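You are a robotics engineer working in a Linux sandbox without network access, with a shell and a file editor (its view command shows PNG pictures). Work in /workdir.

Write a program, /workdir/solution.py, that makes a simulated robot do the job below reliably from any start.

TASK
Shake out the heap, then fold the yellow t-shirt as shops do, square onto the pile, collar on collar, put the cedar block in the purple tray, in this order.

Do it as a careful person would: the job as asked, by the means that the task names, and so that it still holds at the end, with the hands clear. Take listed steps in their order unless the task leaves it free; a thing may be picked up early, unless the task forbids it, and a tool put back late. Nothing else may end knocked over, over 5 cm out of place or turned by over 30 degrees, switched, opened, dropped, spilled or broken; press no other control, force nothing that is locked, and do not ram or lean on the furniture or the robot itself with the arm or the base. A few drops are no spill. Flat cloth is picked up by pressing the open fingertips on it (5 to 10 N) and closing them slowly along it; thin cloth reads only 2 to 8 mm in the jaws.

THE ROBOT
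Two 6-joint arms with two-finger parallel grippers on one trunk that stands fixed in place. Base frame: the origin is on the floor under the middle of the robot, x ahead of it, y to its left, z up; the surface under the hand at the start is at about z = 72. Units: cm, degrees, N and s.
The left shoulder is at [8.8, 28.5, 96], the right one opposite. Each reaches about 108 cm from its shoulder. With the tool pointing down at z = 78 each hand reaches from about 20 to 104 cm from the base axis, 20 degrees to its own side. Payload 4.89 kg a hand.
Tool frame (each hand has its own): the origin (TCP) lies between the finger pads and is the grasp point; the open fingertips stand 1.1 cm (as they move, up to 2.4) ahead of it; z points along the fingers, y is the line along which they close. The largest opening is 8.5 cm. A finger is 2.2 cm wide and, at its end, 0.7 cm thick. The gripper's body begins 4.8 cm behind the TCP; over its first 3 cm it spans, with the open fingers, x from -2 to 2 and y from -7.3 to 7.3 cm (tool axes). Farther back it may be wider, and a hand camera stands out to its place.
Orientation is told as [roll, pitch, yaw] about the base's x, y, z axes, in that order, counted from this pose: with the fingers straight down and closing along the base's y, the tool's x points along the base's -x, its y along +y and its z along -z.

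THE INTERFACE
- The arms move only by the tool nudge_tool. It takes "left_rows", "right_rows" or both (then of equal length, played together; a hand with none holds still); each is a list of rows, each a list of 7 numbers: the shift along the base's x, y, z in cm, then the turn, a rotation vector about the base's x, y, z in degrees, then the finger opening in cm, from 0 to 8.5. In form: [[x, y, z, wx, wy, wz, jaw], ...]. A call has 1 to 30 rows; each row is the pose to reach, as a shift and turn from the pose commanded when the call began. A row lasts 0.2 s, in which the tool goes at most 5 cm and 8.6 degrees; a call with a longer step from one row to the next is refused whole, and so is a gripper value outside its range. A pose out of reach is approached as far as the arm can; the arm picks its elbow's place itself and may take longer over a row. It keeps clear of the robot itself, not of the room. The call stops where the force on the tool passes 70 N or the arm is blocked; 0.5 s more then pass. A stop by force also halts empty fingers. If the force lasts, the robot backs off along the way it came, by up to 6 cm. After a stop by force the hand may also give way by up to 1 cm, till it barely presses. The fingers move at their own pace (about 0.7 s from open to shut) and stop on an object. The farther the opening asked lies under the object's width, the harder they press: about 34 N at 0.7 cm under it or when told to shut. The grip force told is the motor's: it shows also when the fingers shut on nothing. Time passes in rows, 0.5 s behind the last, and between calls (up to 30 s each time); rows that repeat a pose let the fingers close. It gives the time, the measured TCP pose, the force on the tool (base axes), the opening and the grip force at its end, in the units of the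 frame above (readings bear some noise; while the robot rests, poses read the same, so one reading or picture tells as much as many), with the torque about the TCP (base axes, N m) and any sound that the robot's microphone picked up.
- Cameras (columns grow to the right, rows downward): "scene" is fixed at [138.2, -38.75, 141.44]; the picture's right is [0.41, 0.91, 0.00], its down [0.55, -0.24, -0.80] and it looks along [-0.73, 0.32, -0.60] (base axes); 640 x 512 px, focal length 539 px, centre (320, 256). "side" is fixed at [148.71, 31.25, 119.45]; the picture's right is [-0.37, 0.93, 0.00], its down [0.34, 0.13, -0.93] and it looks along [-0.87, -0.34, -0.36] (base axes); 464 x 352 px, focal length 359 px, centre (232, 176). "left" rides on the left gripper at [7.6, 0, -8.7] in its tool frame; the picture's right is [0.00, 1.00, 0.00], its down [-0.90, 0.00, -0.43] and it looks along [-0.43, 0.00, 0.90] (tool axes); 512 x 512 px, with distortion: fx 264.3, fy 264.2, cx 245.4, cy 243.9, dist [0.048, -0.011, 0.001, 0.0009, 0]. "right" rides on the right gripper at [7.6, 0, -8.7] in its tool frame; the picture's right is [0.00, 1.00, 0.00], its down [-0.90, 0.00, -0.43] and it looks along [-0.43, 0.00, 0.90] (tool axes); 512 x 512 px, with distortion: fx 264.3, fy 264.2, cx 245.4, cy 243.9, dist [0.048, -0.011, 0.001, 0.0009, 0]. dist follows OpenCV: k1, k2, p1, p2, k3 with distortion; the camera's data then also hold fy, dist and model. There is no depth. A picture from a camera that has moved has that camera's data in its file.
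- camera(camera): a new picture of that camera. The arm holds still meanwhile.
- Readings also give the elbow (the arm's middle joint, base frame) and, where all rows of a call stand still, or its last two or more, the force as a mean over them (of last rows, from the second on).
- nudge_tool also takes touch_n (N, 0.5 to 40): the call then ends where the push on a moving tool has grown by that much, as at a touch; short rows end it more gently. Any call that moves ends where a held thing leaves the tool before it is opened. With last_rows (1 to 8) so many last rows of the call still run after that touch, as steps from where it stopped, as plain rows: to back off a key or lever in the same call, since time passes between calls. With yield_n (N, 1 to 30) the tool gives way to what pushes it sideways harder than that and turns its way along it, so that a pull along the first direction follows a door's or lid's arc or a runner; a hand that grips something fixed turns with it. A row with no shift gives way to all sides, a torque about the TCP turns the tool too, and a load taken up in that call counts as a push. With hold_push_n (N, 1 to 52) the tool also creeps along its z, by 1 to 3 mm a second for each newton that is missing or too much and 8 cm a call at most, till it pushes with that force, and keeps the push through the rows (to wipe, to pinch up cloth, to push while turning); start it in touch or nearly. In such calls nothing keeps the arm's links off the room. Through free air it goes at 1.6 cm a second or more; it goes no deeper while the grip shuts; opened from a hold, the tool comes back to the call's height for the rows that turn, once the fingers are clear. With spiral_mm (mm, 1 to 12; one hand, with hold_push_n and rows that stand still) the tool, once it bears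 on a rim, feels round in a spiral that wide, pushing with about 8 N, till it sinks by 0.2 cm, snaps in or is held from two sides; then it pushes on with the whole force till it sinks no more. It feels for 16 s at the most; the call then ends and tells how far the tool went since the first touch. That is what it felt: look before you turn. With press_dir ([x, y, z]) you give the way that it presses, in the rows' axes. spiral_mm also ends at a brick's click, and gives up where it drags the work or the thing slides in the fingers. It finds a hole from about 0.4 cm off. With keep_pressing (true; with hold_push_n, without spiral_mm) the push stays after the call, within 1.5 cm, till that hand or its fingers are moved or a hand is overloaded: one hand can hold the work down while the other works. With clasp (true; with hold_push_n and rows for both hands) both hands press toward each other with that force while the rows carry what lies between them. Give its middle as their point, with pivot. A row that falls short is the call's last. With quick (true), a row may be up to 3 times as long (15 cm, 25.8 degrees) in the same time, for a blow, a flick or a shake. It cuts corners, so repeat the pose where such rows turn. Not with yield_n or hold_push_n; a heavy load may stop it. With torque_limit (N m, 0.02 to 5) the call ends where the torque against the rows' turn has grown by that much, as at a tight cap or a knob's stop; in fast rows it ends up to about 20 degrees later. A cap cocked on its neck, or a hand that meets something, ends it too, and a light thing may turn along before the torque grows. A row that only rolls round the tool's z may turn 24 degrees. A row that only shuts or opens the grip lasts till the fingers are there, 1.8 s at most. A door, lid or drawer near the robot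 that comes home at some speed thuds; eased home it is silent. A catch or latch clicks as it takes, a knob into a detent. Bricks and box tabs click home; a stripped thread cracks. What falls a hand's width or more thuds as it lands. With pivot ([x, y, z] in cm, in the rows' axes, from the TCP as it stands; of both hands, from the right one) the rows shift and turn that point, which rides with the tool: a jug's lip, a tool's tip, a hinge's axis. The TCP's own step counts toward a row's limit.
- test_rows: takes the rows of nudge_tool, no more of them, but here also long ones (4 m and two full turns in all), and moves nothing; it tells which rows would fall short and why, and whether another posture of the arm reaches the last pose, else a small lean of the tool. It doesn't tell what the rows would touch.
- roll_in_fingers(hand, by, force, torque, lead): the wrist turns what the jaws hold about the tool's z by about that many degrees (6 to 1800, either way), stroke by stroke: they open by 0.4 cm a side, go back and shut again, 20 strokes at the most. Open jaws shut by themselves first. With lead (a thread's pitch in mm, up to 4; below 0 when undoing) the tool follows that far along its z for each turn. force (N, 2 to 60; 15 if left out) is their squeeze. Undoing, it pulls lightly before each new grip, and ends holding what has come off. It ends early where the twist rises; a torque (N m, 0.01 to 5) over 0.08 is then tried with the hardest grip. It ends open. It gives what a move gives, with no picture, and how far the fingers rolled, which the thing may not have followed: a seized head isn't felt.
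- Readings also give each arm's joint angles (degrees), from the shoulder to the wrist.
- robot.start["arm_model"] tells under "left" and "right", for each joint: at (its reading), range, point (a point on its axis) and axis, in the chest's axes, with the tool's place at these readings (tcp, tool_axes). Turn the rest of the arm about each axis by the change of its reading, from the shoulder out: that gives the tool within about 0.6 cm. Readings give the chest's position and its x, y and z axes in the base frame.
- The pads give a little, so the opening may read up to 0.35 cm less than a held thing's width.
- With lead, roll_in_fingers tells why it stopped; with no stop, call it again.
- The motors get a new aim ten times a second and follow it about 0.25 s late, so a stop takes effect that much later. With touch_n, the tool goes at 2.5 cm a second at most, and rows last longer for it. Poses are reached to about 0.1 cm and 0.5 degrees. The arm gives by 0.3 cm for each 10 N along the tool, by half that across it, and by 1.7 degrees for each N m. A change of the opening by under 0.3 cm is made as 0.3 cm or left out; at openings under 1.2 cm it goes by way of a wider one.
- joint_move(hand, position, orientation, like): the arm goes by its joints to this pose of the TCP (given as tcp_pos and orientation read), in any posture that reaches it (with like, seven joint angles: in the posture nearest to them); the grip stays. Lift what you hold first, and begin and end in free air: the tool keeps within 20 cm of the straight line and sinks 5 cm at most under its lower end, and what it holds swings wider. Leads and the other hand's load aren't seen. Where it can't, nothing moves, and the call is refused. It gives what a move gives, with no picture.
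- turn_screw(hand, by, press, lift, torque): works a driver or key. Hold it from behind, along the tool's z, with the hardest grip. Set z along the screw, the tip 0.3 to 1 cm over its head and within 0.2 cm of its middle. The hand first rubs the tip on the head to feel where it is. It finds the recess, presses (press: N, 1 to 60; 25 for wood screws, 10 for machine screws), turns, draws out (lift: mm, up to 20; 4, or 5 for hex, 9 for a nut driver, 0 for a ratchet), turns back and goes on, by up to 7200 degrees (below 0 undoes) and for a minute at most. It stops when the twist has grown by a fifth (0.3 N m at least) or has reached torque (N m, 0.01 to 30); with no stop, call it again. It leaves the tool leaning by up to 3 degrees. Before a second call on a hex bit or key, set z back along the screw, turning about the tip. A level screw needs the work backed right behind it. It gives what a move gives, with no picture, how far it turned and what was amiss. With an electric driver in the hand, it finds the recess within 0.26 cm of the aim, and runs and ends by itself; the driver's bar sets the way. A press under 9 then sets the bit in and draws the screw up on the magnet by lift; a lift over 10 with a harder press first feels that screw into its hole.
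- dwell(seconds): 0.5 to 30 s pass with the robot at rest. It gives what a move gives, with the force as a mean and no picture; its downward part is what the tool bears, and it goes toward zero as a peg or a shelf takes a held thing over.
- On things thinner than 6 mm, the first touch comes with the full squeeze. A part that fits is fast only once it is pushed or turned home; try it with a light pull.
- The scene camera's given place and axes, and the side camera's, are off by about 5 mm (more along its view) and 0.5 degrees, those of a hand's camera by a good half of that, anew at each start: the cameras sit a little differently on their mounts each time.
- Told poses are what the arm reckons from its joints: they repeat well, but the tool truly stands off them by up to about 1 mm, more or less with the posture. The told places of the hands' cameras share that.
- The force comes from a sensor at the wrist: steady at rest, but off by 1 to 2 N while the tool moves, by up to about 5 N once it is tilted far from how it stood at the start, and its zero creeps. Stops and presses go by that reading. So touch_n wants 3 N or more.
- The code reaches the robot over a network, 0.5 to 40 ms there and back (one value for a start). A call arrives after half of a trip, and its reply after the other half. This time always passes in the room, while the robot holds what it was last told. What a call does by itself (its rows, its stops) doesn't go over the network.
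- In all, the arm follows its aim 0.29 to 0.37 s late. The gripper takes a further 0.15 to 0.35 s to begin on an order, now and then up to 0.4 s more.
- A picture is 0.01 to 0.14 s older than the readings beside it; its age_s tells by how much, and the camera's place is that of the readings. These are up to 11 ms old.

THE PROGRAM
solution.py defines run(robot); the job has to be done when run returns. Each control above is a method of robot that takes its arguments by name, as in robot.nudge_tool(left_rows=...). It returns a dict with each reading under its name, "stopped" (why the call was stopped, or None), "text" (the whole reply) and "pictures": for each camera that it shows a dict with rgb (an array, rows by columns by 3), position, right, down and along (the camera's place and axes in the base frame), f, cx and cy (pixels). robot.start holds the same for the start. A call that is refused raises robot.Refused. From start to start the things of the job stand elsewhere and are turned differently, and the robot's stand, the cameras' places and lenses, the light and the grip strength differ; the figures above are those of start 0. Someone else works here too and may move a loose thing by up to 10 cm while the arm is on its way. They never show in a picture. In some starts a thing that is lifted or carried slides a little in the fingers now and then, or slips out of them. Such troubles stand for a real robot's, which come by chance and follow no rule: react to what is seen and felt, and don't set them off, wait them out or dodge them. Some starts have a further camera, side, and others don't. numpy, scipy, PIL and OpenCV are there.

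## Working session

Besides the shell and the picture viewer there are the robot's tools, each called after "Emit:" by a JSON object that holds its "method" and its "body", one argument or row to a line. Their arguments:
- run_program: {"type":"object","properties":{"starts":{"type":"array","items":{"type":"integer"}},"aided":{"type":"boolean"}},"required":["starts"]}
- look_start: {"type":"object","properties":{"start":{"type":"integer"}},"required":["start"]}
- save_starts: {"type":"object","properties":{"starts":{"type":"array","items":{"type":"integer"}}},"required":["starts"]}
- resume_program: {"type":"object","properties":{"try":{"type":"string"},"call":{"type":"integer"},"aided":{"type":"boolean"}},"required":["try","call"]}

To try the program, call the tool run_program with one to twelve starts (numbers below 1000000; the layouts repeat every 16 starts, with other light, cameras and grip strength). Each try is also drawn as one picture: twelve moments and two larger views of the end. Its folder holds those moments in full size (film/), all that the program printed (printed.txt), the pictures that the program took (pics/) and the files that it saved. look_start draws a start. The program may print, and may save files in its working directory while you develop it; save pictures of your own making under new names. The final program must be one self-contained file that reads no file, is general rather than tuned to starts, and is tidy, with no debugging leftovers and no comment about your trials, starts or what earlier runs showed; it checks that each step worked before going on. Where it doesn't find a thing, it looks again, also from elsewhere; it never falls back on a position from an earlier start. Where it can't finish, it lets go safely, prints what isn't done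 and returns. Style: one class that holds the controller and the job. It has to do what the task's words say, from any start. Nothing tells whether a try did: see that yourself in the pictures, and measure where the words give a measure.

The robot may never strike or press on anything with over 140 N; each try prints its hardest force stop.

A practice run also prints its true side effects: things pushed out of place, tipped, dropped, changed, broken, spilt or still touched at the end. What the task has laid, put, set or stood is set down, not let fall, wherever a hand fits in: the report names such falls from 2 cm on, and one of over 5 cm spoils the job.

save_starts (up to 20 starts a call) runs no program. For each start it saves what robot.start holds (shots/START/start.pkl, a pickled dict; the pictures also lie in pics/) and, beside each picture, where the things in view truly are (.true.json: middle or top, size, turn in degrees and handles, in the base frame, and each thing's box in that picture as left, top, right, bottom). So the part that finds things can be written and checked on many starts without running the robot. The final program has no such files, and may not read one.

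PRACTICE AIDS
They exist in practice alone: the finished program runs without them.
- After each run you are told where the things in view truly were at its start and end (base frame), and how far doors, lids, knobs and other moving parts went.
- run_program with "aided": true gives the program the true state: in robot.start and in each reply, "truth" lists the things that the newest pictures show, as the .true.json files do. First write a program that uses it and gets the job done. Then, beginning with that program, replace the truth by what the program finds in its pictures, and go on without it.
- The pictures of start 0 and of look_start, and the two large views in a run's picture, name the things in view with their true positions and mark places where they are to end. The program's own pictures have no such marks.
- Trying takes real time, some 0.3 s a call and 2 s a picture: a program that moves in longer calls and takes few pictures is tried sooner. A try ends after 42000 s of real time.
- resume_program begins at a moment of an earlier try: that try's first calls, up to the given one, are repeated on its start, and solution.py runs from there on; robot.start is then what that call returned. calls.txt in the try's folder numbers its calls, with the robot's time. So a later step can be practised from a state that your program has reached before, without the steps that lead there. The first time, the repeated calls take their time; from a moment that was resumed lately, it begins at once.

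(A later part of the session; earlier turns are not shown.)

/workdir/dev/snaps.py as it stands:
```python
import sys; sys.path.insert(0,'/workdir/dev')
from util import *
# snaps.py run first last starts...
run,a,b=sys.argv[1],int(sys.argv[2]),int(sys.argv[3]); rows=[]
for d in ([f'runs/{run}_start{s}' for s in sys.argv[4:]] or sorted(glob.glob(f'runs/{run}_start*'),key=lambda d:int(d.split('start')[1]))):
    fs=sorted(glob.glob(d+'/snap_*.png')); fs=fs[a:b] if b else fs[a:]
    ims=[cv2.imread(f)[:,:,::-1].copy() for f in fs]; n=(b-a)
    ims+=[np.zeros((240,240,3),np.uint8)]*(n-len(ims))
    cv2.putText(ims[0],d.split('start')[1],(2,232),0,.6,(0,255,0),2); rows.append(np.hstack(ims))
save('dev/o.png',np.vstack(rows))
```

Emit:
{"method": "run_program", "body": {
  "starts": [0,1,2,3,4,5,9,11,13,14]
}}

```text
start 0: the program ran to its end; ended at 249 s after 142 calls; force stops 0; side effects: none; picture: runs/012_start0/film.png
truly, at the start (base frame, cm): yellow t-shirt middle [60.6, 37.8, 75.2], its own corners (two of the hem, then the upper outer ends) [[57.6, 45.2, 72.1], [60.7, 38.6, 72.1], [52.8, 30.0, 72.1], [66.1, 45.5, 72.1]], the middle of its top edge [61.1, 29.1, 72.5], 20% lying open; cedar block middle [82.2, 29.1, 73.1], turned 70.0 degrees; purple tray top [84.3, -40.0, 72.6], turned 90.0 degrees; folded red t-shirt middle [67.2, -40.5, 75.7], turned 91.0 degrees; folded blue t-shirt middle [67.7, -39.9, 73.6], turned 89.0 degrees
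truly, at the end (base frame, cm): yellow t-shirt middle [70.3, -40.5, 78.1], its own corners (two of the hem, then the upper outer ends) [[60.3, -43.7, 77.7], [61.3, -37.4, 77.7], [73.3, -37.8, 77.9], [69.2, -37.3, 77.3]], the middle of its top edge [58.9, -41.0, 78.2], 28% lying open; cedar block middle [84.0, -40.1, 73.7], turned 91.0 degrees; purple tray top [84.3, -40.0, 72.6], turned 90.0 degrees; folded red t-shirt middle [67.1, -40.5, 75.7], turned 91.0 degrees; folded blue t-shirt middle [67.7, -39.9, 73.6], turned 89.0 degrees; order board middle [71.5, -40.0, 73.5], turned 90.0 degrees

start 1: the program ran to its end; ended at 228 s after 139 calls; force stops 0; side effects: none; picture: runs/012_start1/film.png
truly, at the start (base frame, cm): yellow t-shirt middle [75.8, -32.1, 75.2], its own corners (two of the hem, then the upper outer ends) [[75.9, -40.0, 72.1], [75.4, -32.7, 72.1], [85.8, -27.5, 72.1], [67.9, -37.3, 72.1]], the middle of its top edge [78.4, -23.8, 72.5], 21% lying open; cedar block middle [48.8, -17.4, 73.1], turned -55.0 degrees; purple tray top [46.0, 50.2, 72.6], turned -89.0 degrees; folded red t-shirt middle [63.1, 50.9, 75.7], turned -88.0 degrees; folded blue t-shirt middle [62.6, 50.3, 73.6], turned -91.0 degrees; order board middle [58.8, 50.4, 73.5], turned -89.0 degrees
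truly, at the end (base frame, cm): yellow t-shirt middle [63.1, 51.2, 78.0], its own corners (two of the hem, then the upper outer ends) [[71.8, 62.6, 75.6], [70.1, 43.3, 79.3], [66.6, 43.3, 78.6], [68.1, 56.7, 78.0]], the middle of its top edge [74.5, 51.1, 76.7], 31% lying open; cedar block middle [45.7, 50.1, 73.7], turned -91.0 degrees; purple tray top [46.0, 50.2, 72.6], turned -89.0 degrees; folded red t-shirt middle [63.1, 50.9, 75.7], turned -88.0 degrees; order board middle [58.8, 50.4, 73.5], turned -89.0 degrees; folded blue t-shirt middle [62.6, 50.3, 73.6], turned -91.0 degrees

start 2: the program ran to its end; ended at 283 s after 131 calls; force stops 0; side effects: none; picture: runs/012_start2/film.png
truly, at the start (base frame, cm): yellow t-shirt middle [68.1, 33.0, 75.2], its own corners (two of the hem, then the upper outer ends) [[68.7, 40.9, 72.1], [68.5, 33.6, 72.1], [57.6, 29.5, 72.1], [76.5, 37.3, 72.1]], the middle of its top edge [64.6, 25.0, 72.5], 21% lying open; cedar block middle [92.2, 31.0, 73.1], turned 110.0 degrees; purple tray top [94.3, -40.0, 72.6], turned 90.0 degrees; yellow cleaning cloth middle [27.7, 67.7, 88.1], its own corners [[38.1, 75.7, 88.2], [18.4, 76.3, 88.1], [17.7, 60.4, 88.1], [37.3, 59.8, 88.1]], 100% lying open
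truly, at the end (base frame, cm): yellow t-shirt middle [58.7, -1.5, 72.5], its own corners (two of the hem, then the upper outer ends) [[43.2, 19.9, 72.4], [72.0, 19.8, 73.0], [76.3, -7.6, 72.1], [40.0, -9.4, 72.1]], the middle of its top edge [59.9, -20.5, 72.3], 89% lying open; cedar block middle [94.2, -39.7, 73.7], turned 90.0 degrees; purple tray top [94.3, -40.0, 72.6], turned 90.0 degrees; folded red t-shirt middle [77.2, -40.5, 75.7], turned 91.0 degrees; folded blue t-shirt middle [77.7, -39.9, 73.6], turned 89.0 degrees

start 3: the program crashed; ended at 183 s after 121 calls; force stops 0; side effects: none; picture: runs/012_start3/film.png
truly, at the start (base frame, cm): yellow t-shirt middle [64.2, -18.2, 75.2], its own corners (two of the hem, then the upper outer ends) [[62.5, -25.9, 72.1], [63.7, -18.7, 72.1], [75.0, -16.1, 72.1], [55.3, -21.4, 72.1]], the middle of its top edge [68.7, -10.7, 72.5], 21% lying open; cedar block middle [37.6, -9.8, 73.1], turned -61.0 degrees; purple tray top [37.6, 60.1, 72.6], turned -90.0 degrees; folded red t-shirt middle [54.7, 60.6, 75.7], turned -89.0 degrees
truly, at the end (base frame, cm): yellow t-shirt middle [52.4, 60.5, 78.2], its own corners (two of the hem, then the upper outer ends) [[59.8, 66.5, 78.1], [59.4, 56.1, 78.8], [57.0, 54.8, 78.4], [56.4, 67.6, 78.4]], the middle of its top edge [63.6, 60.3, 77.3], 27% lying open; cedar block middle [37.6, -9.8, 73.1], turned -61.0 degrees; purple tray top [37.6, 60.1, 72.6], turned -90.0 degrees; order board middle [50.4, 60.1, 73.5], turned -90.0 degrees; folded red t-shirt middle [54.6, 60.6, 75.7], turned -89.0 degrees; folded blue t-shirt middle [54.1, 60.0, 73.6], turned -91.0 degrees
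Traceback (most recent call last):
  File "solution.py", line 1014, in run
    b.note('CARRY', b.carry_to_pile())
                    ~~~~~~~~~~~~~~~^^
  File "solution.py", line 903, in carry_to_pile
    self.release(jaw=2.5)
    ~~~~~~~~~~~~^^^^^^^^^
  File "solution.py", line 584, in release
    self.move(ways)
    ~~~~~~~~~^^^^^^
  File "solution.py", line 300, in move
    raise RuntimeError("an arm was held up: %s" % (self.state["stopped"] or "out of reach"))
RuntimeError: an arm was held up: out of reach

During handling of the above exception, another exception occurred:

Traceback (most recent call last):
  File "solution.py", line 1017, in run
    b.note(traceback.format_exc()); b.release()
                                    ~~~~~~~~~^^
  File "solution.py", line 584, in release
    self.move(ways)
    ~~~~~~~~~^^^^^^
  File "solution.py", line 300, in move
    raise RuntimeError("an arm was held up: %s" % (self.state["stopped"] or "out of reach"))
RuntimeError: an arm was held up: out of reach

start 4: the program ran to its end; ended at 220 s after 132 calls; force stops 0; side effects: none; picture: runs/012_start4/film.png
truly, at the start (base frame, cm): yellow t-shirt middle [71.4, -30.2, 75.2], its own corners (two of the hem, then the upper outer ends) [[70.9, -38.1, 72.1], [71.0, -30.8, 72.1], [81.8, -26.5, 72.1], [63.1, -34.7, 72.1]], the middle of its top edge [74.7, -22.1, 72.5], 21% lying open; cedar block middle [45.3, -25.9, 73.1], turned -71.0 degrees; purple tray top [40.8, 45.6, 72.6], turned -90.0 degrees; folded red t-shirt middle [57.9, 46.2, 75.7], turned -89.0 degrees
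truly, at the end (base frame, cm): yellow t-shirt middle [57.8, 45.7, 78.0], its own corners (two of the hem, then the upper outer ends) [[65.6, 57.9, 73.0], [65.6, 36.6, 77.1], [62.0, 40.0, 78.0], [63.9, 49.0, 77.2]], the middle of its top edge [69.4, 44.1, 76.7], 32% lying open; cedar block middle [45.3, -25.9, 73.1], turned -71.0 degrees; purple tray top [40.7, 45.6, 72.6], turned -90.0 degrees; folded red t-shirt middle [57.8, 46.2, 75.7], turned -89.0 degrees; folded blue t-shirt middle [57.3, 45.6, 73.6], turned -91.0 degrees; order board middle [53.5, 45.7, 73.5], turned -90.0 degrees

start 5: the program crashed; ended at 117 s after 59 calls; force stops 0; side effects: none; picture: runs/012_start5/film.png
truly, at the start (base frame, cm): yellow t-shirt middle [68.9, 38.9, 75.2], its own corners (two of the hem, then the upper outer ends) [[67.5, 46.7, 72.1], [69.1, 39.6, 72.1], [59.6, 32.9, 72.1], [75.9, 45.2, 72.1]], the middle of its top edge [67.5, 30.3, 72.5], 21% lying open; cedar block middle [88.9, 32.3, 73.1], turned 97.0 degrees; purple tray top [94.3, -35.0, 72.6], turned 90.0 degrees; folded red t-shirt middle [77.2, -35.5, 75.7], turned 91.0 degrees; yellow cleaning cloth middle [27.7, 72.7, 88.1], its own corners [[38.1, 80.7, 88.2], [18.4, 81.3, 88.1], [17.7, 65.4, 88.1], [37.3, 64.8, 88.1]], 100% lying open; folded blue t-shirt middle [77.7, -34.9, 73.6], turned 89.0 degrees; order board middle [81.5, -35.0, 73.5], turned 90.0 degrees
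truly, at the end (base frame, cm): yellow t-shirt middle [62.7, 1.8, 72.6], its own corners (two of the hem, then the upper outer ends) [[42.0, -14.0, 73.1], [40.6, 15.3, 72.7], [67.3, 18.9, 72.1], [72.9, -16.2, 72.1]], the middle of its top edge [83.2, 3.7, 72.4], 87% lying open; cedar block middle [88.9, 32.3, 73.1], turned 97.0 degrees; purple tray top [94.3, -35.0, 72.6], turned 90.0 degrees; folded red t-shirt middle [77.2, -35.5, 75.7], turned 91.0 degrees; folded blue t-shirt middle [77.7, -34.9, 73.6], turned 89.0 degrees
Traceback (most recent call last):
  File "solution.py", line 1011, in run
    frame = b.shake_out(); b.note('FLAT', frame)
  File "solution.py", line 798, in shake_out
    drawn = self.lay_out(ends, -direction(frame[2]), options, LENGTH)
  File "solution.py", line 705, in lay_out
    self.release()
    ~~~~~~~~~~~~^^
  File "solution.py", line 584, in release
    self.move(ways)
    ~~~~~~~~~^^^^^^
  File "solution.py", line 300, in move
    raise RuntimeError("an arm was held up: %s" % (self.state["stopped"] or "out of reach"))
RuntimeError: an arm was held up: out of reach

During handling of the above exception, another exception occurred:

Traceback (most recent call last):
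  File "solution.py", line 1017, in run
    b.note(traceback.format_exc()); b.release()
                                    ~~~~~~~~~^^
  File "solution.py", line 584, in release
    self.move(ways)
    ~~~~~~~~~^^^^^^
  File "solution.py", line 300, in move
    raise RuntimeError("an arm was held up: %s" % (self.state["stopped"] or "out of reach"))
RuntimeError: an arm was held up: out of reach

start 9: the program ran to its end; ended at 350 s after 212 calls; force stops 0; side effects: none; picture: runs/012_start9/film.png
truly, at the start (base frame, cm): yellow t-shirt middle [71.4, 32.4, 75.2], its own corners (two of the hem, then the upper outer ends) [[72.7, 40.3, 72.1], [71.9, 33.0, 72.1], [60.8, 29.6, 72.1], [80.1, 36.2, 72.1]], the middle of its top edge [67.5, 24.7, 72.5], 21% lying open; cedar block middle [95.6, 30.4, 73.1], turned 71.0 degrees; purple tray top [98.0, -40.4, 72.6], turned 89.0 degrees; yellow cleaning cloth middle [32.7, 67.7, 88.1], its own corners [[43.1, 75.7, 88.2], [23.4, 76.3, 88.1], [22.7, 60.4, 88.1], [42.3, 59.8, 88.1]], 100% lying open; folded red t-shirt middle [80.8, -40.5, 75.7], turned 90.0 degrees; folded blue t-shirt middle [81.4, -39.9, 73.6], turned 87.0 degrees
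truly, at the end (base frame, cm): yellow t-shirt middle [92.7, -32.7, 76.4], its own corners (two of the hem, then the upper outer ends) [[91.0, -31.5, 74.9], [97.7, -42.7, 73.0], [94.8, -38.8, 76.6], [87.8, -26.7, 73.6]], the middle of its top edge [93.8, -33.0, 73.4], 19% lying open; cedar block middle [98.8, -39.8, 73.7], turned 98.0 degrees; purple tray top [98.0, -40.4, 72.6], turned 89.0 degrees; yellow cleaning cloth middle [32.7, 67.7, 88.1], its own corners [[43.1, 75.7, 88.2], [23.4, 76.3, 88.1], [22.7, 60.4, 88.1], [42.3, 59.8, 88.1]], 100% lying open; folded red t-shirt middle [80.8, -40.9, 75.7], turned 88.0 degrees; folded blue t-shirt middle [81.4, -40.3, 73.6], turned 86.0 degrees

start 11: the program ran to its end; ended at 249 s after 141 calls; force stops 0; side effects: none; picture: runs/012_start11/film.png
truly, at the start (base frame, cm): yellow t-shirt middle [89.3, -43.7, 75.2], its own corners (two of the hem, then the upper outer ends) [[88.3, -51.5, 72.1], [88.9, -44.3, 72.1], [99.9, -40.6, 72.1], [80.8, -47.6, 72.1]], the middle of its top edge [93.1, -35.8, 72.5], 21% lying open; cedar block middle [61.0, -32.3, 73.1], turned -100.0 degrees; purple tray top [60.9, 35.3, 72.6], turned -91.0 degrees; order board middle [73.7, 35.1, 73.5], turned -91.0 degrees; folded red t-shirt middle [78.0, 35.6, 75.7], turned -89.0 degrees; folded blue t-shirt middle [77.4, 35.0, 73.6], turned -92.0 degrees; pump motor middle [60.2, 16.8, 58.5], turned -90.0 degrees
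truly, at the end (base frame, cm): yellow t-shirt middle [77.0, 34.6, 78.2], its own corners (two of the hem, then the upper outer ends) [[86.8, 43.3, 76.9], [83.1, 25.0, 73.9], [80.9, 26.9, 79.2], [80.5, 36.5, 77.5]], the middle of its top edge [88.5, 34.2, 76.9], 31% lying open; cedar block middle [61.0, 34.9, 73.7], turned -90.0 degrees; purple tray top [60.9, 35.3, 72.6], turned -91.0 degrees; order board middle [73.7, 35.1, 73.5], turned -91.0 degrees; folded red t-shirt middle [78.0, 35.6, 75.7], turned -89.0 degrees; folded blue t-shirt middle [77.4, 35.0, 73.6], turned -92.0 degrees

start 13: the program ran to its end; ended at 293 s after 163 calls; force stops 0; side effects: none; picture: runs/012_start13/film.png
truly, at the start (base frame, cm): yellow t-shirt middle [71.3, -22.1, 75.2], its own corners (two of the hem, then the upper outer ends) [[69.6, -29.8, 72.1], [70.8, -22.6, 72.1], [82.1, -20.0, 72.1], [62.4, -25.3, 72.1]], the middle of its top edge [75.8, -14.6, 72.5], 21% lying open; cedar block middle [41.9, -13.6, 73.1], turned -97.0 degrees; purple tray top [40.7, 55.0, 72.6], turned -90.0 degrees
truly, at the end (base frame, cm): yellow t-shirt middle [57.4, 55.1, 78.0], its own corners (two of the hem, then the upper outer ends) [[67.2, 63.8, 77.7], [65.4, 49.2, 77.9], [60.5, 50.2, 78.6], [64.3, 53.5, 77.6]], the middle of its top edge [69.4, 54.6, 76.8], 30% lying open; cedar block middle [40.9, 54.8, 73.7], turned -89.0 degrees; purple tray top [40.7, 55.0, 72.6], turned -90.0 degrees; folded red t-shirt middle [57.8, 55.5, 75.7], turned -89.0 degrees; folded blue t-shirt middle [57.3, 54.9, 73.6], turned -91.0 degrees; order board middle [53.5, 55.0, 73.5], turned -90.0 degrees

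start 14: the program ran to its end; ended at 242 s after 146 calls; force stops 0; side effects: none; picture: runs/012_start14/film.png
truly, at the start (base frame, cm): yellow t-shirt middle [92.4, -41.1, 75.2], its own corners (two of the hem, then the upper outer ends) [[93.0, -49.0, 72.1], [92.0, -41.8, 72.1], [102.1, -35.9, 72.1], [84.8, -46.8, 72.1]], the middle of its top edge [94.4, -32.7, 72.5], 21% lying open; cedar block middle [63.2, -34.1, 73.1], turned -94.0 degrees; purple tray top [60.7, 35.0, 72.6], turned -90.0 degrees; order board middle [73.5, 35.0, 73.5], turned -90.0 degrees; folded red t-shirt middle [77.8, 35.5, 75.7], turned -89.0 degrees; folded blue t-shirt middle [77.3, 34.9, 73.6], turned -91.0 degrees; pump motor middle [60.2, 16.8, 58.5], turned -90.0 degrees
truly, at the end (base frame, cm): yellow t-shirt middle [78.0, 36.0, 78.3], its own corners (two of the hem, then the upper outer ends) [[86.3, 44.3, 77.2], [85.6, 27.8, 77.0], [83.5, 32.0, 78.7], [80.0, 41.7, 78.1]], the middle of its top edge [89.7, 36.2, 75.8], 31% lying open; cedar block middle [60.8, 35.6, 73.7], turned -90.0 degrees; purple tray top [60.7, 35.0, 72.6], turned -90.0 degrees; order board middle [73.5, 35.0, 73.5], turned -90.0 degrees; folded red t-shirt middle [77.8, 35.5, 75.7], turned -89.0 degrees; folded blue t-shirt middle [77.3, 34.9, 73.6], turned -91.0 degrees
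```

```bash
cd /workdir && for s in 0 1 2 3 4 5 9 11 13 14; do echo "$s: $(ls runs/012_start$s/snap_* | wc -l)"; done; python dev/snaps.py 012 2 11 0 1 2 3 4
```

```text
0: 15
1: 13
2: 14
3: 7
4: 11
5: 4
9: 18
11: 15
13: 15
14: 15
```

View /workdir/dev/o.png

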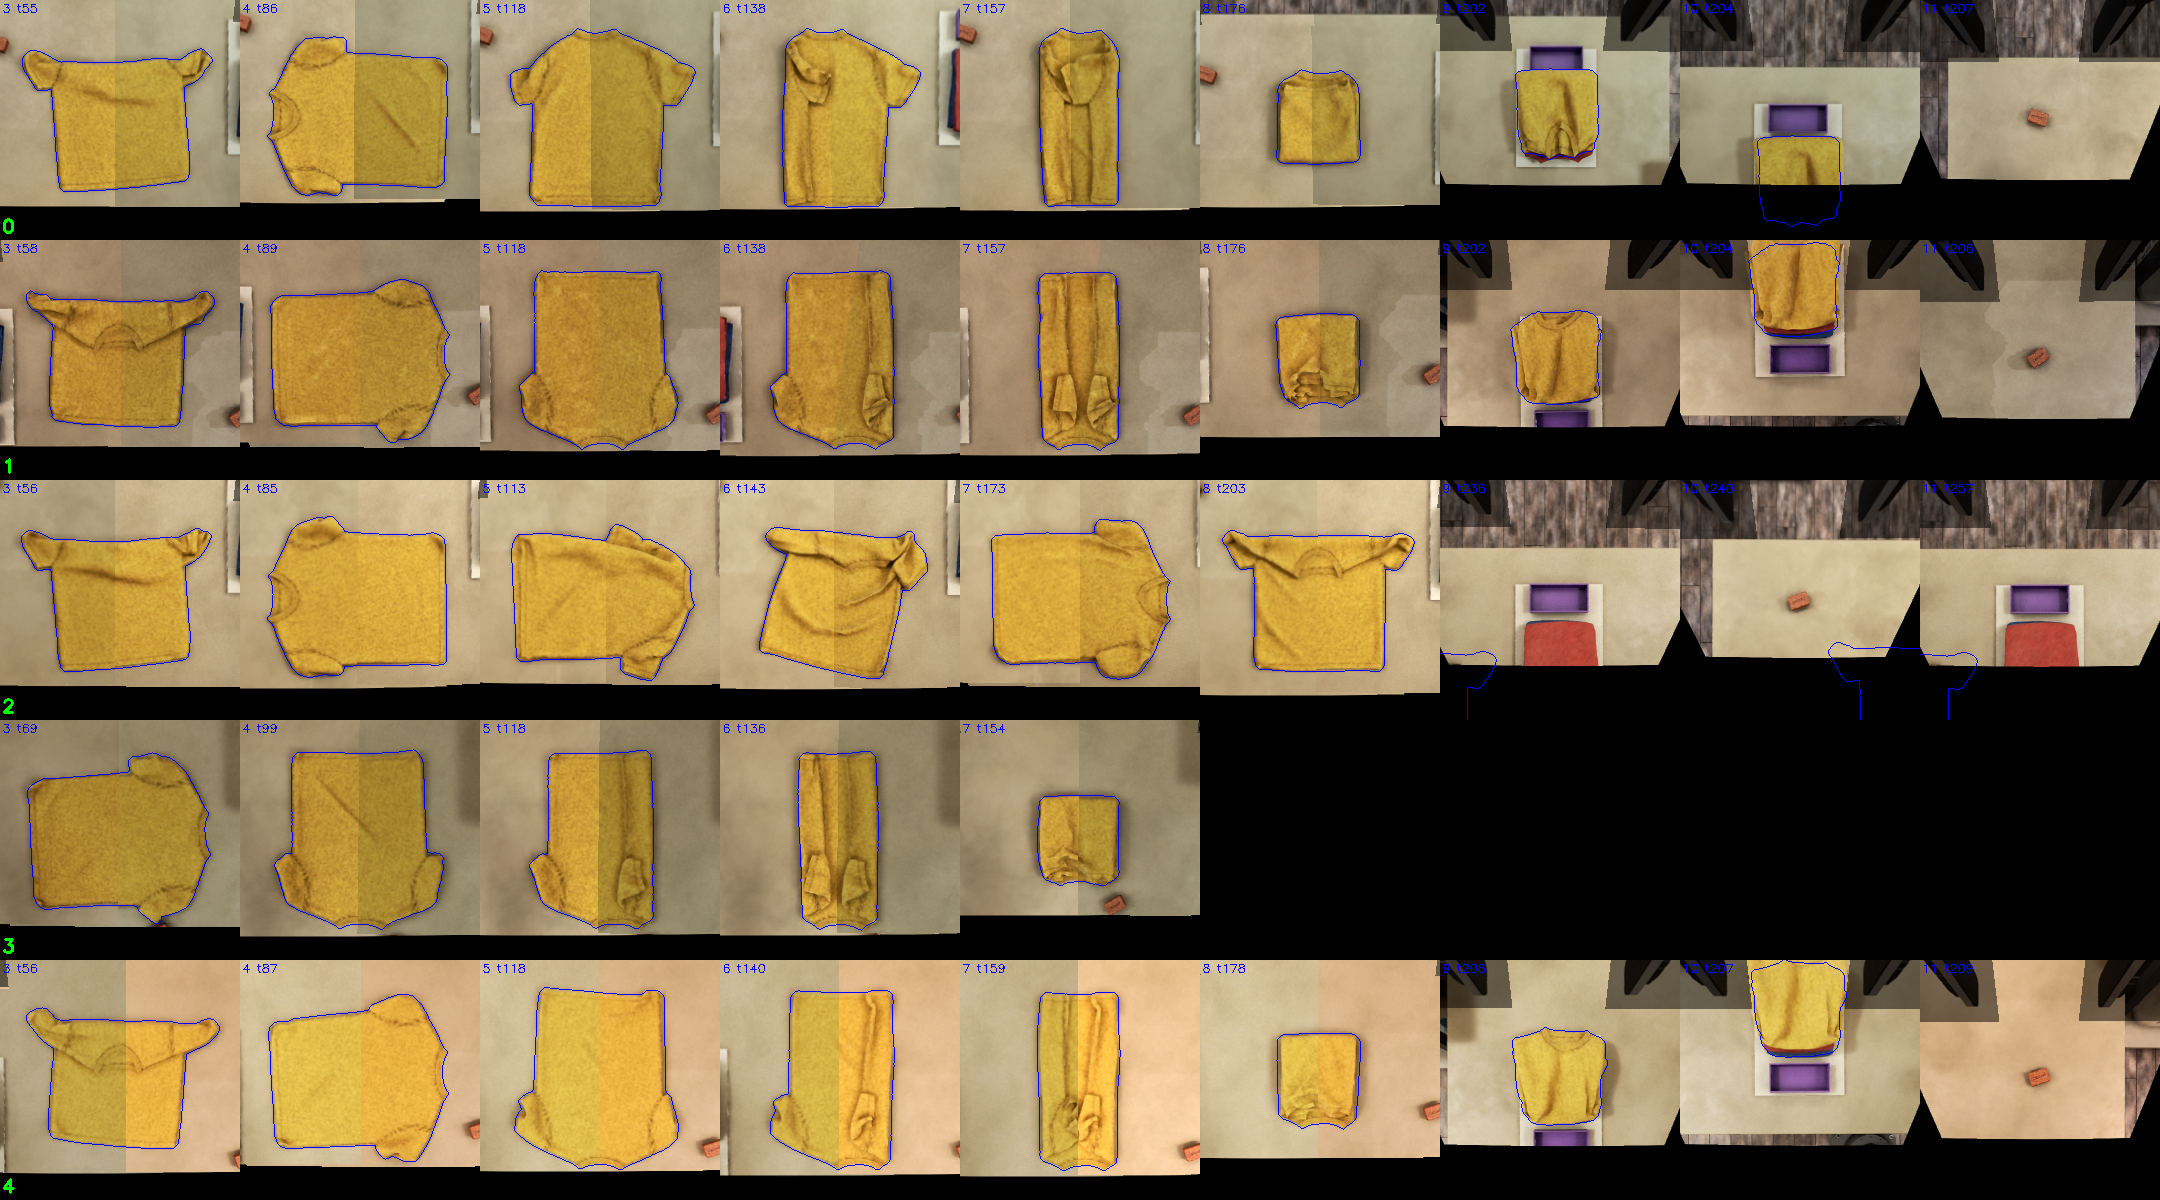

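```bash
cd /workdir && python dev/snaps.py 012 2 11 5 9 11 13 14; for s in 0 1 2 3 4 5 9 11 13 14; do echo "== $s"; grep -h -E "flat|front|side |package|short|on pile|DOUBT|Error|!|margin" runs/012_start$s/log.txt | cut -c1-230 | head -28; done
```

```text
== 0
[  568  54.6] flat [46.2, -2.7, 4.1] 11.19 -4.19 -5.21 34.81
[  919  86.1] flat [57.0, -21.8, 87.7] 0.92 -0.54 -1.39 43.36
[  919  86.1] front [68.5, 68.5999984741211]
[ 1236 111.0]     ! right hand out of reach, approached as far as the arm can: row 7 (row 7: the arm would meet the robot's body; short by 1.0 cm and 0.0 degrees)
[ 1247 117.5] flat [39.9, 0.5, -0.3] 0.88 -2.64 -5.55 43.19
[ 1247 117.5] front [3.9000000953674316, 2.0]
[ 1416 137.6] side [39.5, 0.8, -0.5] [9.0, 9.0, 9.0, 9.0, 9.1, 9.3, 9.3, 9.3, 9.4, 9.4, 9.4, 9.4, 9.4, 9.4, 9.4, 9.2, 9.2, 9.0, 9.0, 8.7, 8.8, 8.8, 8.8, 8.8, 8.8]
[ 1621 157.2] side [39.4, 0.3, 0.4] [9.1, 9.1, 9.1, 9.1, 9.1, 9.1, 9.2, 9.2, 9.2, 9.2, 9.2, 9.2, 9.2, 9.2, 9.2, 9.2, 9.2, 9.3, 9.3, 9.3, 9.5, 9.5, 9.5, 9.5, 9.1]
[ 1846 176.1] package [71.4, 0.8, 0.1] [22.8, 20.0] 0.07
[ 1846 176.1] short [0.0, 0.0] spots [6.4, 7.0] [7.1, -6.5]
[ 1846 176.1] margin 3.91
[ 2241 201.5] on pile [-1.4, -0.2] -0.82 [21.7, 19.6] 0.08
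== 1
[  647  58.1] flat [46.9, 13.3, -2.6] 11.73 -4.67 -4.34 33.42
[  972  88.8] flat [57.0, 33.3, -88.3] 1.49 -0.55 -2.12 43.31
[  972  88.8] front [4.599999904632568, 6.199999809265137]
[ 1275 118.3] flat [83.4, 11.9, -178.8] 1.01 -0.42 -1.16 43.39
[ 1275 118.3] front [10.5, 8.399999618530273]
[ 1426 137.6] side [83.7, 11.3, -178.7] [9.3, 9.5, 9.5, 9.4, 9.6, 9.6, 9.8, 9.8, 9.7, 9.7, 9.7, 9.6, 9.6, 9.6, 9.8, 9.8, 9.5, 9.4, 9.4, 9.6, 9.6, 9.3, 9.3, 9.2, 9.2]
[ 1591 156.9] side [83.7, 11.4, -179.1] [9.4, 9.7, 9.5, 9.5, 9.3, 9.3, 9.3, 9.4, 9.6, 9.7, 9.7, 9.7, 9.7, 9.7, 9.8, 9.5, 9.5, 9.3, 9.4, 9.1, 9.2, 9.2, 9.2, 9.2, 9.2]
[ 1795 175.7] package [52.1, 11.1, 2.3] [22.7, 20.1] 0.08
[ 1795 175.7] short [-0.2, 0.0] spots [8.4, 7.5] [8.1, -7.7]
[ 1795 175.7] margin 5.38
[ 2205 202.2] on pile [0.4, 0.5] -1.06 [22.5, 21.7] 0.12
== 2
[  528  55.6] flat [46.4, -2.6, 4.9] 11.37 -4.08 -5.29 34.95
[  860  85.3] flat [59.3, -21.5, 90.7] 1.32 -0.12 -2.06 43.6
[  860  85.3] front [61.79999923706055, 70.5999984741211]
[ 1192 112.7] flat [58.8, 22.7, -88.1] 2.38 1.46 -2.69 43.91
[ 1543 142.6] flat [46.9, 3.7, -14.1] 8.92 -1.99 -1.34 37.34
[ 2220 202.9] flat [47.2, -0.6, -0.2] 9.02 -5.39 -4.52 33.93
    raise RuntimeError("the shirt would not lie flat")
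RuntimeError: the shirt would not lie flat
== 3
[  420  39.1] flat [47.2, 0.7, -2.0] 15.29 -3.31 -1.79 32.66
[  755  69.0] flat [58.3, 21.6, -86.0] 1.67 -1.87 -2.68 43.68
[  756  69.0] front [4.099999904632568, 7.800000190734863]
[ 1072  98.8] flat [84.1, -0.4, -179.0] 1.16 -2.33 -1.85 43.12
[ 1072  98.8] front [5.300000190734863, 8.100000381469727]
[ 1222 117.6] side [84.4, -1.0, -179.1] [9.2, 9.2, 9.2, 9.4, 9.4, 9.4, 9.6, 9.6, 9.5, 9.5, 9.5, 9.5, 9.4, 9.4, 9.4, 9.4, 9.4, 9.3, 9.3, 9.0, 9.2, 9.2, 9.2, 9.2, 8.9]
[ 1376 135.6] side [84.3, -0.9, -179.3] [9.1, 9.4, 9.4, 9.5, 9.7, 9.7, 9.7, 9.5, 9.5, 9.6, 9.6, 9.3, 9.4, 9.4, 9.1, 9.2, 9.2, 9.2, 9.0, 9.2, 9.0, 9.0, 9.0, 9.0, 8.8]
[ 1596 154.1] package [52.7, -1.0, 0.2] [21.5, 19.6] 0.05
[ 1596 154.1] short [-3.3, -1.7] spots [8.1, 6.9] [8.2, -7.3]
[ 1596 154.1] margin 0.4
[ 2086 176.3]     ! right hand out of reach, approached as far as the arm can: row 5 (row 5: the arm would meet the other arm; short by 1.0 cm and 0.0 degrees)
[ 2088 177.1]     ! right hand out of reach, approached as far as the arm can: row 1 (row 1: the arm would meet the other arm; short by 3.4 cm and 0.0 degrees)
[ 2089 178.0]     ! right hand out of reach, approached as far as the arm can: row 1 (row 1: the arm would meet the other arm; short by 3.4 cm and 0.0 degrees)
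[ 2090 178.8]     ! right hand out of reach, approached as far as the arm can: row 1 (row 1: the arm would meet the other arm; short by 3.4 cm and 0.0 degrees)
    raise RuntimeError("an arm was held up: %s" % (self.state["stopped"] or "out of reach"))
RuntimeError: an arm was held up: out of reach
[ 2097 180.3]     ! right hand out of reach, approached as far as the arm can: row 4 (row 4: the arm would meet the other arm; short by 0.4 cm and 0.0 degrees)
[ 2098 181.1]     ! right hand out of reach, approached as far as the arm can: row 1 (row 1: the arm would meet the other arm; short by 2.3 cm and 0.0 degrees)
[ 2101 182.0]     ! right hand out of reach, approached as far as the arm can: row 1 (row 1: the arm would meet the other arm; short by 3.8 cm and 0.0 degrees)
[ 2102 182.8]     ! right hand out of reach, approached as far as the arm can: row 1 (row 1: the arm would meet the other arm; short by 3.8 cm and 0.0 degrees)
== 4
[  608  55.7] flat [48.6, 7.0, -4.5] 11.53 -5.16 -5.16 32.43
[  935  86.7] flat [56.0, 25.6, -86.5] 1.44 -1.8 -2.08 43.24
[  935  86.7] front [3.700000047683716, 2.200000047683716]
[ 1260 117.6] flat [83.0, 2.4, 179.1] 1.33 -0.9 -2.09 42.97
[ 1260 117.6] front [4.5, 5.199999809265137]
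[ 1454 139.6] side [83.8, 2.5, 179.1] [9.3, 9.1, 9.1, 9.1, 9.1, 9.4, 9.4, 9.7, 9.7, 9.8, 9.8, 9.6, 9.6, 9.4, 9.4, 9.4, 9.4, 9.2, 9.2, 9.2, 9.3, 9.3, 9.3, 9.3, 9.1]
[ 1630 159.1] side [83.9, 3.1, 179.8] [9.4, 9.6, 9.6, 9.8, 9.8, 9.8, 9.8, 9.8, 9.8, 9.8, 9.8, 9.8, 9.5, 9.5, 9.5, 9.5, 9.3, 9.3, 9.3, 9.2, 9.2, 9.2, 9.2, 9.2, 9.2]
[ 1848 178.3] package [52.7, 3.4, -1.3] [23.0, 20.0] 0.08
[ 1848 178.3] short [0.0, 0.0] spots [8.4, 7.6] [8.8, -7.3]
[ 1848 178.3] margin 4.92
[ 2436 205.7] on pile [0.7, -0.3] -1.85 [23.5, 22.7] 0.15
[ 2444 212.6]     ! left hand out of reach, approached as far as the arm can: row 13 (row 13: the arm would meet the other arm; short by 4.3 cm and 1.0 degrees)
[ 2445 213.5]     ! left hand out of reach, approached as far as the arm can: row 1 (row 1: the arm would meet the other arm; short by 1.2 cm and 0.0 degrees)
[ 2445 214.4]     ! left hand out of reach, approached as far as the arm can: row 1 (row 1: the arm would meet the other arm; short by 4.0 cm and 0.0 degrees)
[ 2446 215.4]     ! left hand out of reach, approached as far as the arm can: row 1 (row 1: the arm would meet the other arm; short by 4.2 cm and 1.0 degrees)
    raise RuntimeError("an arm was held up: %s" % (self.state["stopped"] or "out of reach"))
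RuntimeError: an arm was held up: out of reach
[ 2447 216.3]     ! left hand out of reach, approached as far as the arm can: row 1 (row 1: the arm would meet the other arm; short by 2.4 cm and 0.0 degrees)
== 5
[  550  53.6] flat [45.6, 0.1, 2.8] 10.53 -4.32 -5.64 35.43
[  882  84.4] flat [56.7, -20.2, 87.3] 1.56 -0.5 -1.85 43.43
[  883  84.4] front [62.0, 63.400001525878906]
[ 1205 111.0]     ! left hand out of reach, approached as far as the arm can: row 6 (row 6: the arm would meet the robot's body; short by 0.4 cm and 0.0 degrees)
[ 1206 111.8]     ! left hand out of reach, approached as far as the arm can: row 1 (row 1: the arm would meet the robot's body; short by 3.1 cm and 0.0 degrees)
[ 1206 112.7]     ! left hand out of reach, approached as far as the arm can: row 1 (row 1: the arm would meet the robot's body; short by 3.2 cm and 0.0 degrees)
[ 1207 113.5]     ! left hand out of reach, approached as far as the arm can: row 1 (row 1: the arm would meet the robot's body; short by 3.2 cm and 0.0 degrees)
    raise RuntimeError("an arm was held up: %s" % (self.state["stopped"] or "out of reach"))
RuntimeError: an arm was held up: out of reach
[ 1208 114.7]     ! left hand out of reach, approached as far as the arm can: row 3 (row 3: the arm would meet the robot's body; short by 0.5 cm and 0.0 degrees)
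[ 1209 115.6]     ! left hand out of reach, approached as far as the arm can: row 1 (row 1: the arm would meet the robot's body; short by 0.5 cm and 0.0 degrees)
[ 1210 116.4]     ! left hand out of reach, approached as far as the arm can: row 1 (row 1: the arm would meet the robot's body; short by 2.6 cm and 0.0 degrees) / right hand out of reach, approached as far as the arm can: row 1 (
[ 1210 117.2]     ! left hand out of reach, approached as far as the arm can: row 1 (row 1: the arm would meet the robot's body; short by 4.2 cm and 0.0 degrees) / right hand out of reach, approached as far as the arm can: row 1 (
== 9
[  664  57.6] flat [46.7, -3.1, 5.8] 10.7 -4.11 -5.48 35.91
[  997  88.1] flat [57.7, -22.5, 89.1] 1.25 -0.77 -1.26 43.25
[  997  88.1] front [65.19999694824219, 69.5]
[ 1301 116.2] flat [58.4, 21.6, -87.9] 2.47 1.63 -4.59 43.44
[ 1646 145.1] flat [44.6, 1.3, -2.6] 3.25 -6.15 -4.81 39.66
[ 1992 174.8] flat [57.3, 21.3, -87.0] 1.28 -1.21 -1.03 43.09
[ 1992 174.8] front [7.900000095367432, 4.5]
[ 2288 208.5] flat [39.8, -2.0, 4.1] 1.32 -0.67 -0.68 43.14
[ 2288 208.5] front [6.099999904632568, 5.800000190734863]
[ 2433 228.6] side [39.8, -2.0, 2.9] [8.6, 8.8, 8.7, 8.9, 9.0, 9.0, 9.2, 9.1, 9.3, 9.4, 9.4, 9.3, 9.5, 9.4, 9.3, 9.3, 9.2, 9.1, 8.8, 8.9, 9.1, 9.1, 9.0, 9.1, 9.1]
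[ 2569 248.8] side [39.7, -2.2, 3.2] [9.2, 9.2, 9.1, 9.2, 9.0, 9.1, 9.2, 9.2, 9.1, 9.2, 9.0, 9.1, 9.0, 9.0, 8.9, 8.9, 8.8, 8.6, 8.4, 8.0, 8.4, 8.5, 8.5, 8.6, 8.5]
[ 2716 267.8] package [71.3, -0.2, 3.1] [22.6, 19.2] 0.08
[ 2716 267.8] short [-5.1, 2.5] spots [7.5, 6.7] [6.9, -6.4]
[ 2716 267.8] margin 3.09
[ 2799 283.4] on pile [9.6, -40.5] 2.29 [22.6, 19.2] 0.08
    raise RuntimeError("the block would not go in the tray")
RuntimeError: the block would not go in the tray
== 11
[  635  58.3] flat [54.5, -0.9, -3.3] 13.79 -3.42 -2.31 34.44
[  952  88.1] flat [66.8, 19.4, -91.8] 1.47 -1.49 -1.25 43.17
[  952  88.1] front [3.0, 6.400000095367432]
[ 1263 119.8] flat [90.5, -3.4, -181.0] 0.79 -0.07 -0.29 42.54
[ 1263 119.8] front [4.099999904632568, 3.200000047683716]
[ 1415 138.1] side [90.6, -3.8, -180.5] [9.5, 9.5, 9.5, 9.5, 9.5, 9.5, 9.5, 9.6, 9.6, 9.6, 9.6, 9.6, 9.6, 9.6, 9.4, 9.4, 9.2, 9.2, 9.2, 9.2, 9.2, 9.0, 9.0, 9.0, 8.8]
[ 1588 156.6] side [90.8, -3.9, -181.4] [9.1, 9.1, 9.1, 9.3, 9.3, 9.2, 9.4, 9.6, 9.6, 9.8, 9.8, 9.7, 9.7, 9.7, 9.6, 9.6, 9.6, 9.5, 9.5, 9.4, 9.4, 9.4, 9.3, 9.0, 9.0]
[ 1841 177.0] package [59.4, -3.1, 0.9] [22.2, 20.2] 0.09
[ 1841 177.0] short [0.0, 0.0] spots [7.5, 6.8] [7.5, -7.8]
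[ 1841 177.0] margin 4.74
[ 2306 205.9] on pile [-0.1, -0.4] -1.71 [22.2, 22.3] 0.12
== 13
[  211  28.8] flat [61.7, -7.0, -0.3] 15.75 18.5 18.5 20.36
[  987  91.5] flat [86.4, 0.0, -177.4] 5.89 -1.95 -4.55 38.01
[ 1316 120.7] flat [66.4, 22.4, -92.9] 0.9 -1.03 -0.55 43.13
[ 1316 120.7] front [58.5, 58.5]
[ 1628 150.4] flat [64.4, -22.5, 89.0] 1.45 -4.52 0.64 43.56
[ 1628 150.4] front [7.199999809265137, 5.699999809265137]
[ 1969 181.2] flat [88.8, -0.3, -180.0] 1.19 -1.9 -4.35 43.35
[ 1969 181.2] front [5.599999904632568, 5.800000190734863]
[ 2123 199.8] side [89.2, -0.7, -179.2] [9.2, 9.5, 9.5, 9.4, 9.4, 9.6, 9.6, 9.6, 9.6, 9.6, 9.5, 9.5, 9.7, 9.7, 9.7, 9.7, 9.7, 9.7, 9.6, 9.6, 9.6, 9.3, 9.3, 9.3, 9.0]
[ 2268 220.6] side [89.4, -0.6, -178.7] [9.0, 9.2, 9.2, 9.3, 9.3, 9.4, 9.4, 9.5, 9.5, 9.5, 9.6, 9.6, 9.6, 9.7, 9.7, 9.5, 9.5, 9.5, 9.3, 9.4, 9.4, 9.4, 9.2, 9.3, 9.3]
[ 2428 239.5] package [58.0, -1.2, 0.9] [22.9, 19.8] 0.08
[ 2428 239.5] short [-0.4, 0.0] spots [8.1, 7.5] [7.8, -7.6]
[ 2429 239.5] margin 5.25
[ 2700 266.8] on pile [0.7, 0.0] 0.25 [23.4, 21.3] 0.13
== 14
[  546  54.7] flat [55.3, -1.3, 1.5] 11.5 -4.47 -4.48 33.25
[  866  84.4] flat [67.1, -22.8, 89.9] 1.83 -0.35 -3.84 43.94
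[  866  84.4] front [2.5999999046325684, 3.799999952316284]
[ 1185 113.7] flat [92.2, -0.4, -178.5] 0.82 -1.07 1.09 42.41
[ 1185 113.7] front [5.599999904632568, 4.699999809265137]
[ 1340 134.8] side [92.9, -0.9, -178.9] [9.3, 9.2, 9.2, 9.4, 9.4, 9.4, 9.6, 9.6, 9.5, 9.5, 9.5, 9.5, 9.4, 9.4, 9.4, 9.3, 9.3, 9.3, 9.5, 9.5, 9.4, 9.4, 9.4, 9.1, 9.1]
[ 1506 155.2] side [93.0, -0.4, -178.1] [9.3, 9.4, 9.7, 9.7, 10.0, 10.1, 10.1, 10.2, 10.2, 10.2, 10.0, 10.1, 10.1, 10.2, 10.2, 10.3, 10.1, 10.1, 9.9, 9.4, 9.3, 9.3, 9.4, 9.2, 8.9]
[ 1735 175.7] package [61.5, -1.3, 3.4] [23.1, 20.8] 0.1
[ 1735 175.7] short [0.0, 0.0] spots [8.6, 8.1] [7.9, -7.8]
[ 1735 175.7] margin 6.21
[ 2154 202.1] on pile [0.8, -0.7] 1.44 [22.0, 22.6] 0.15
```

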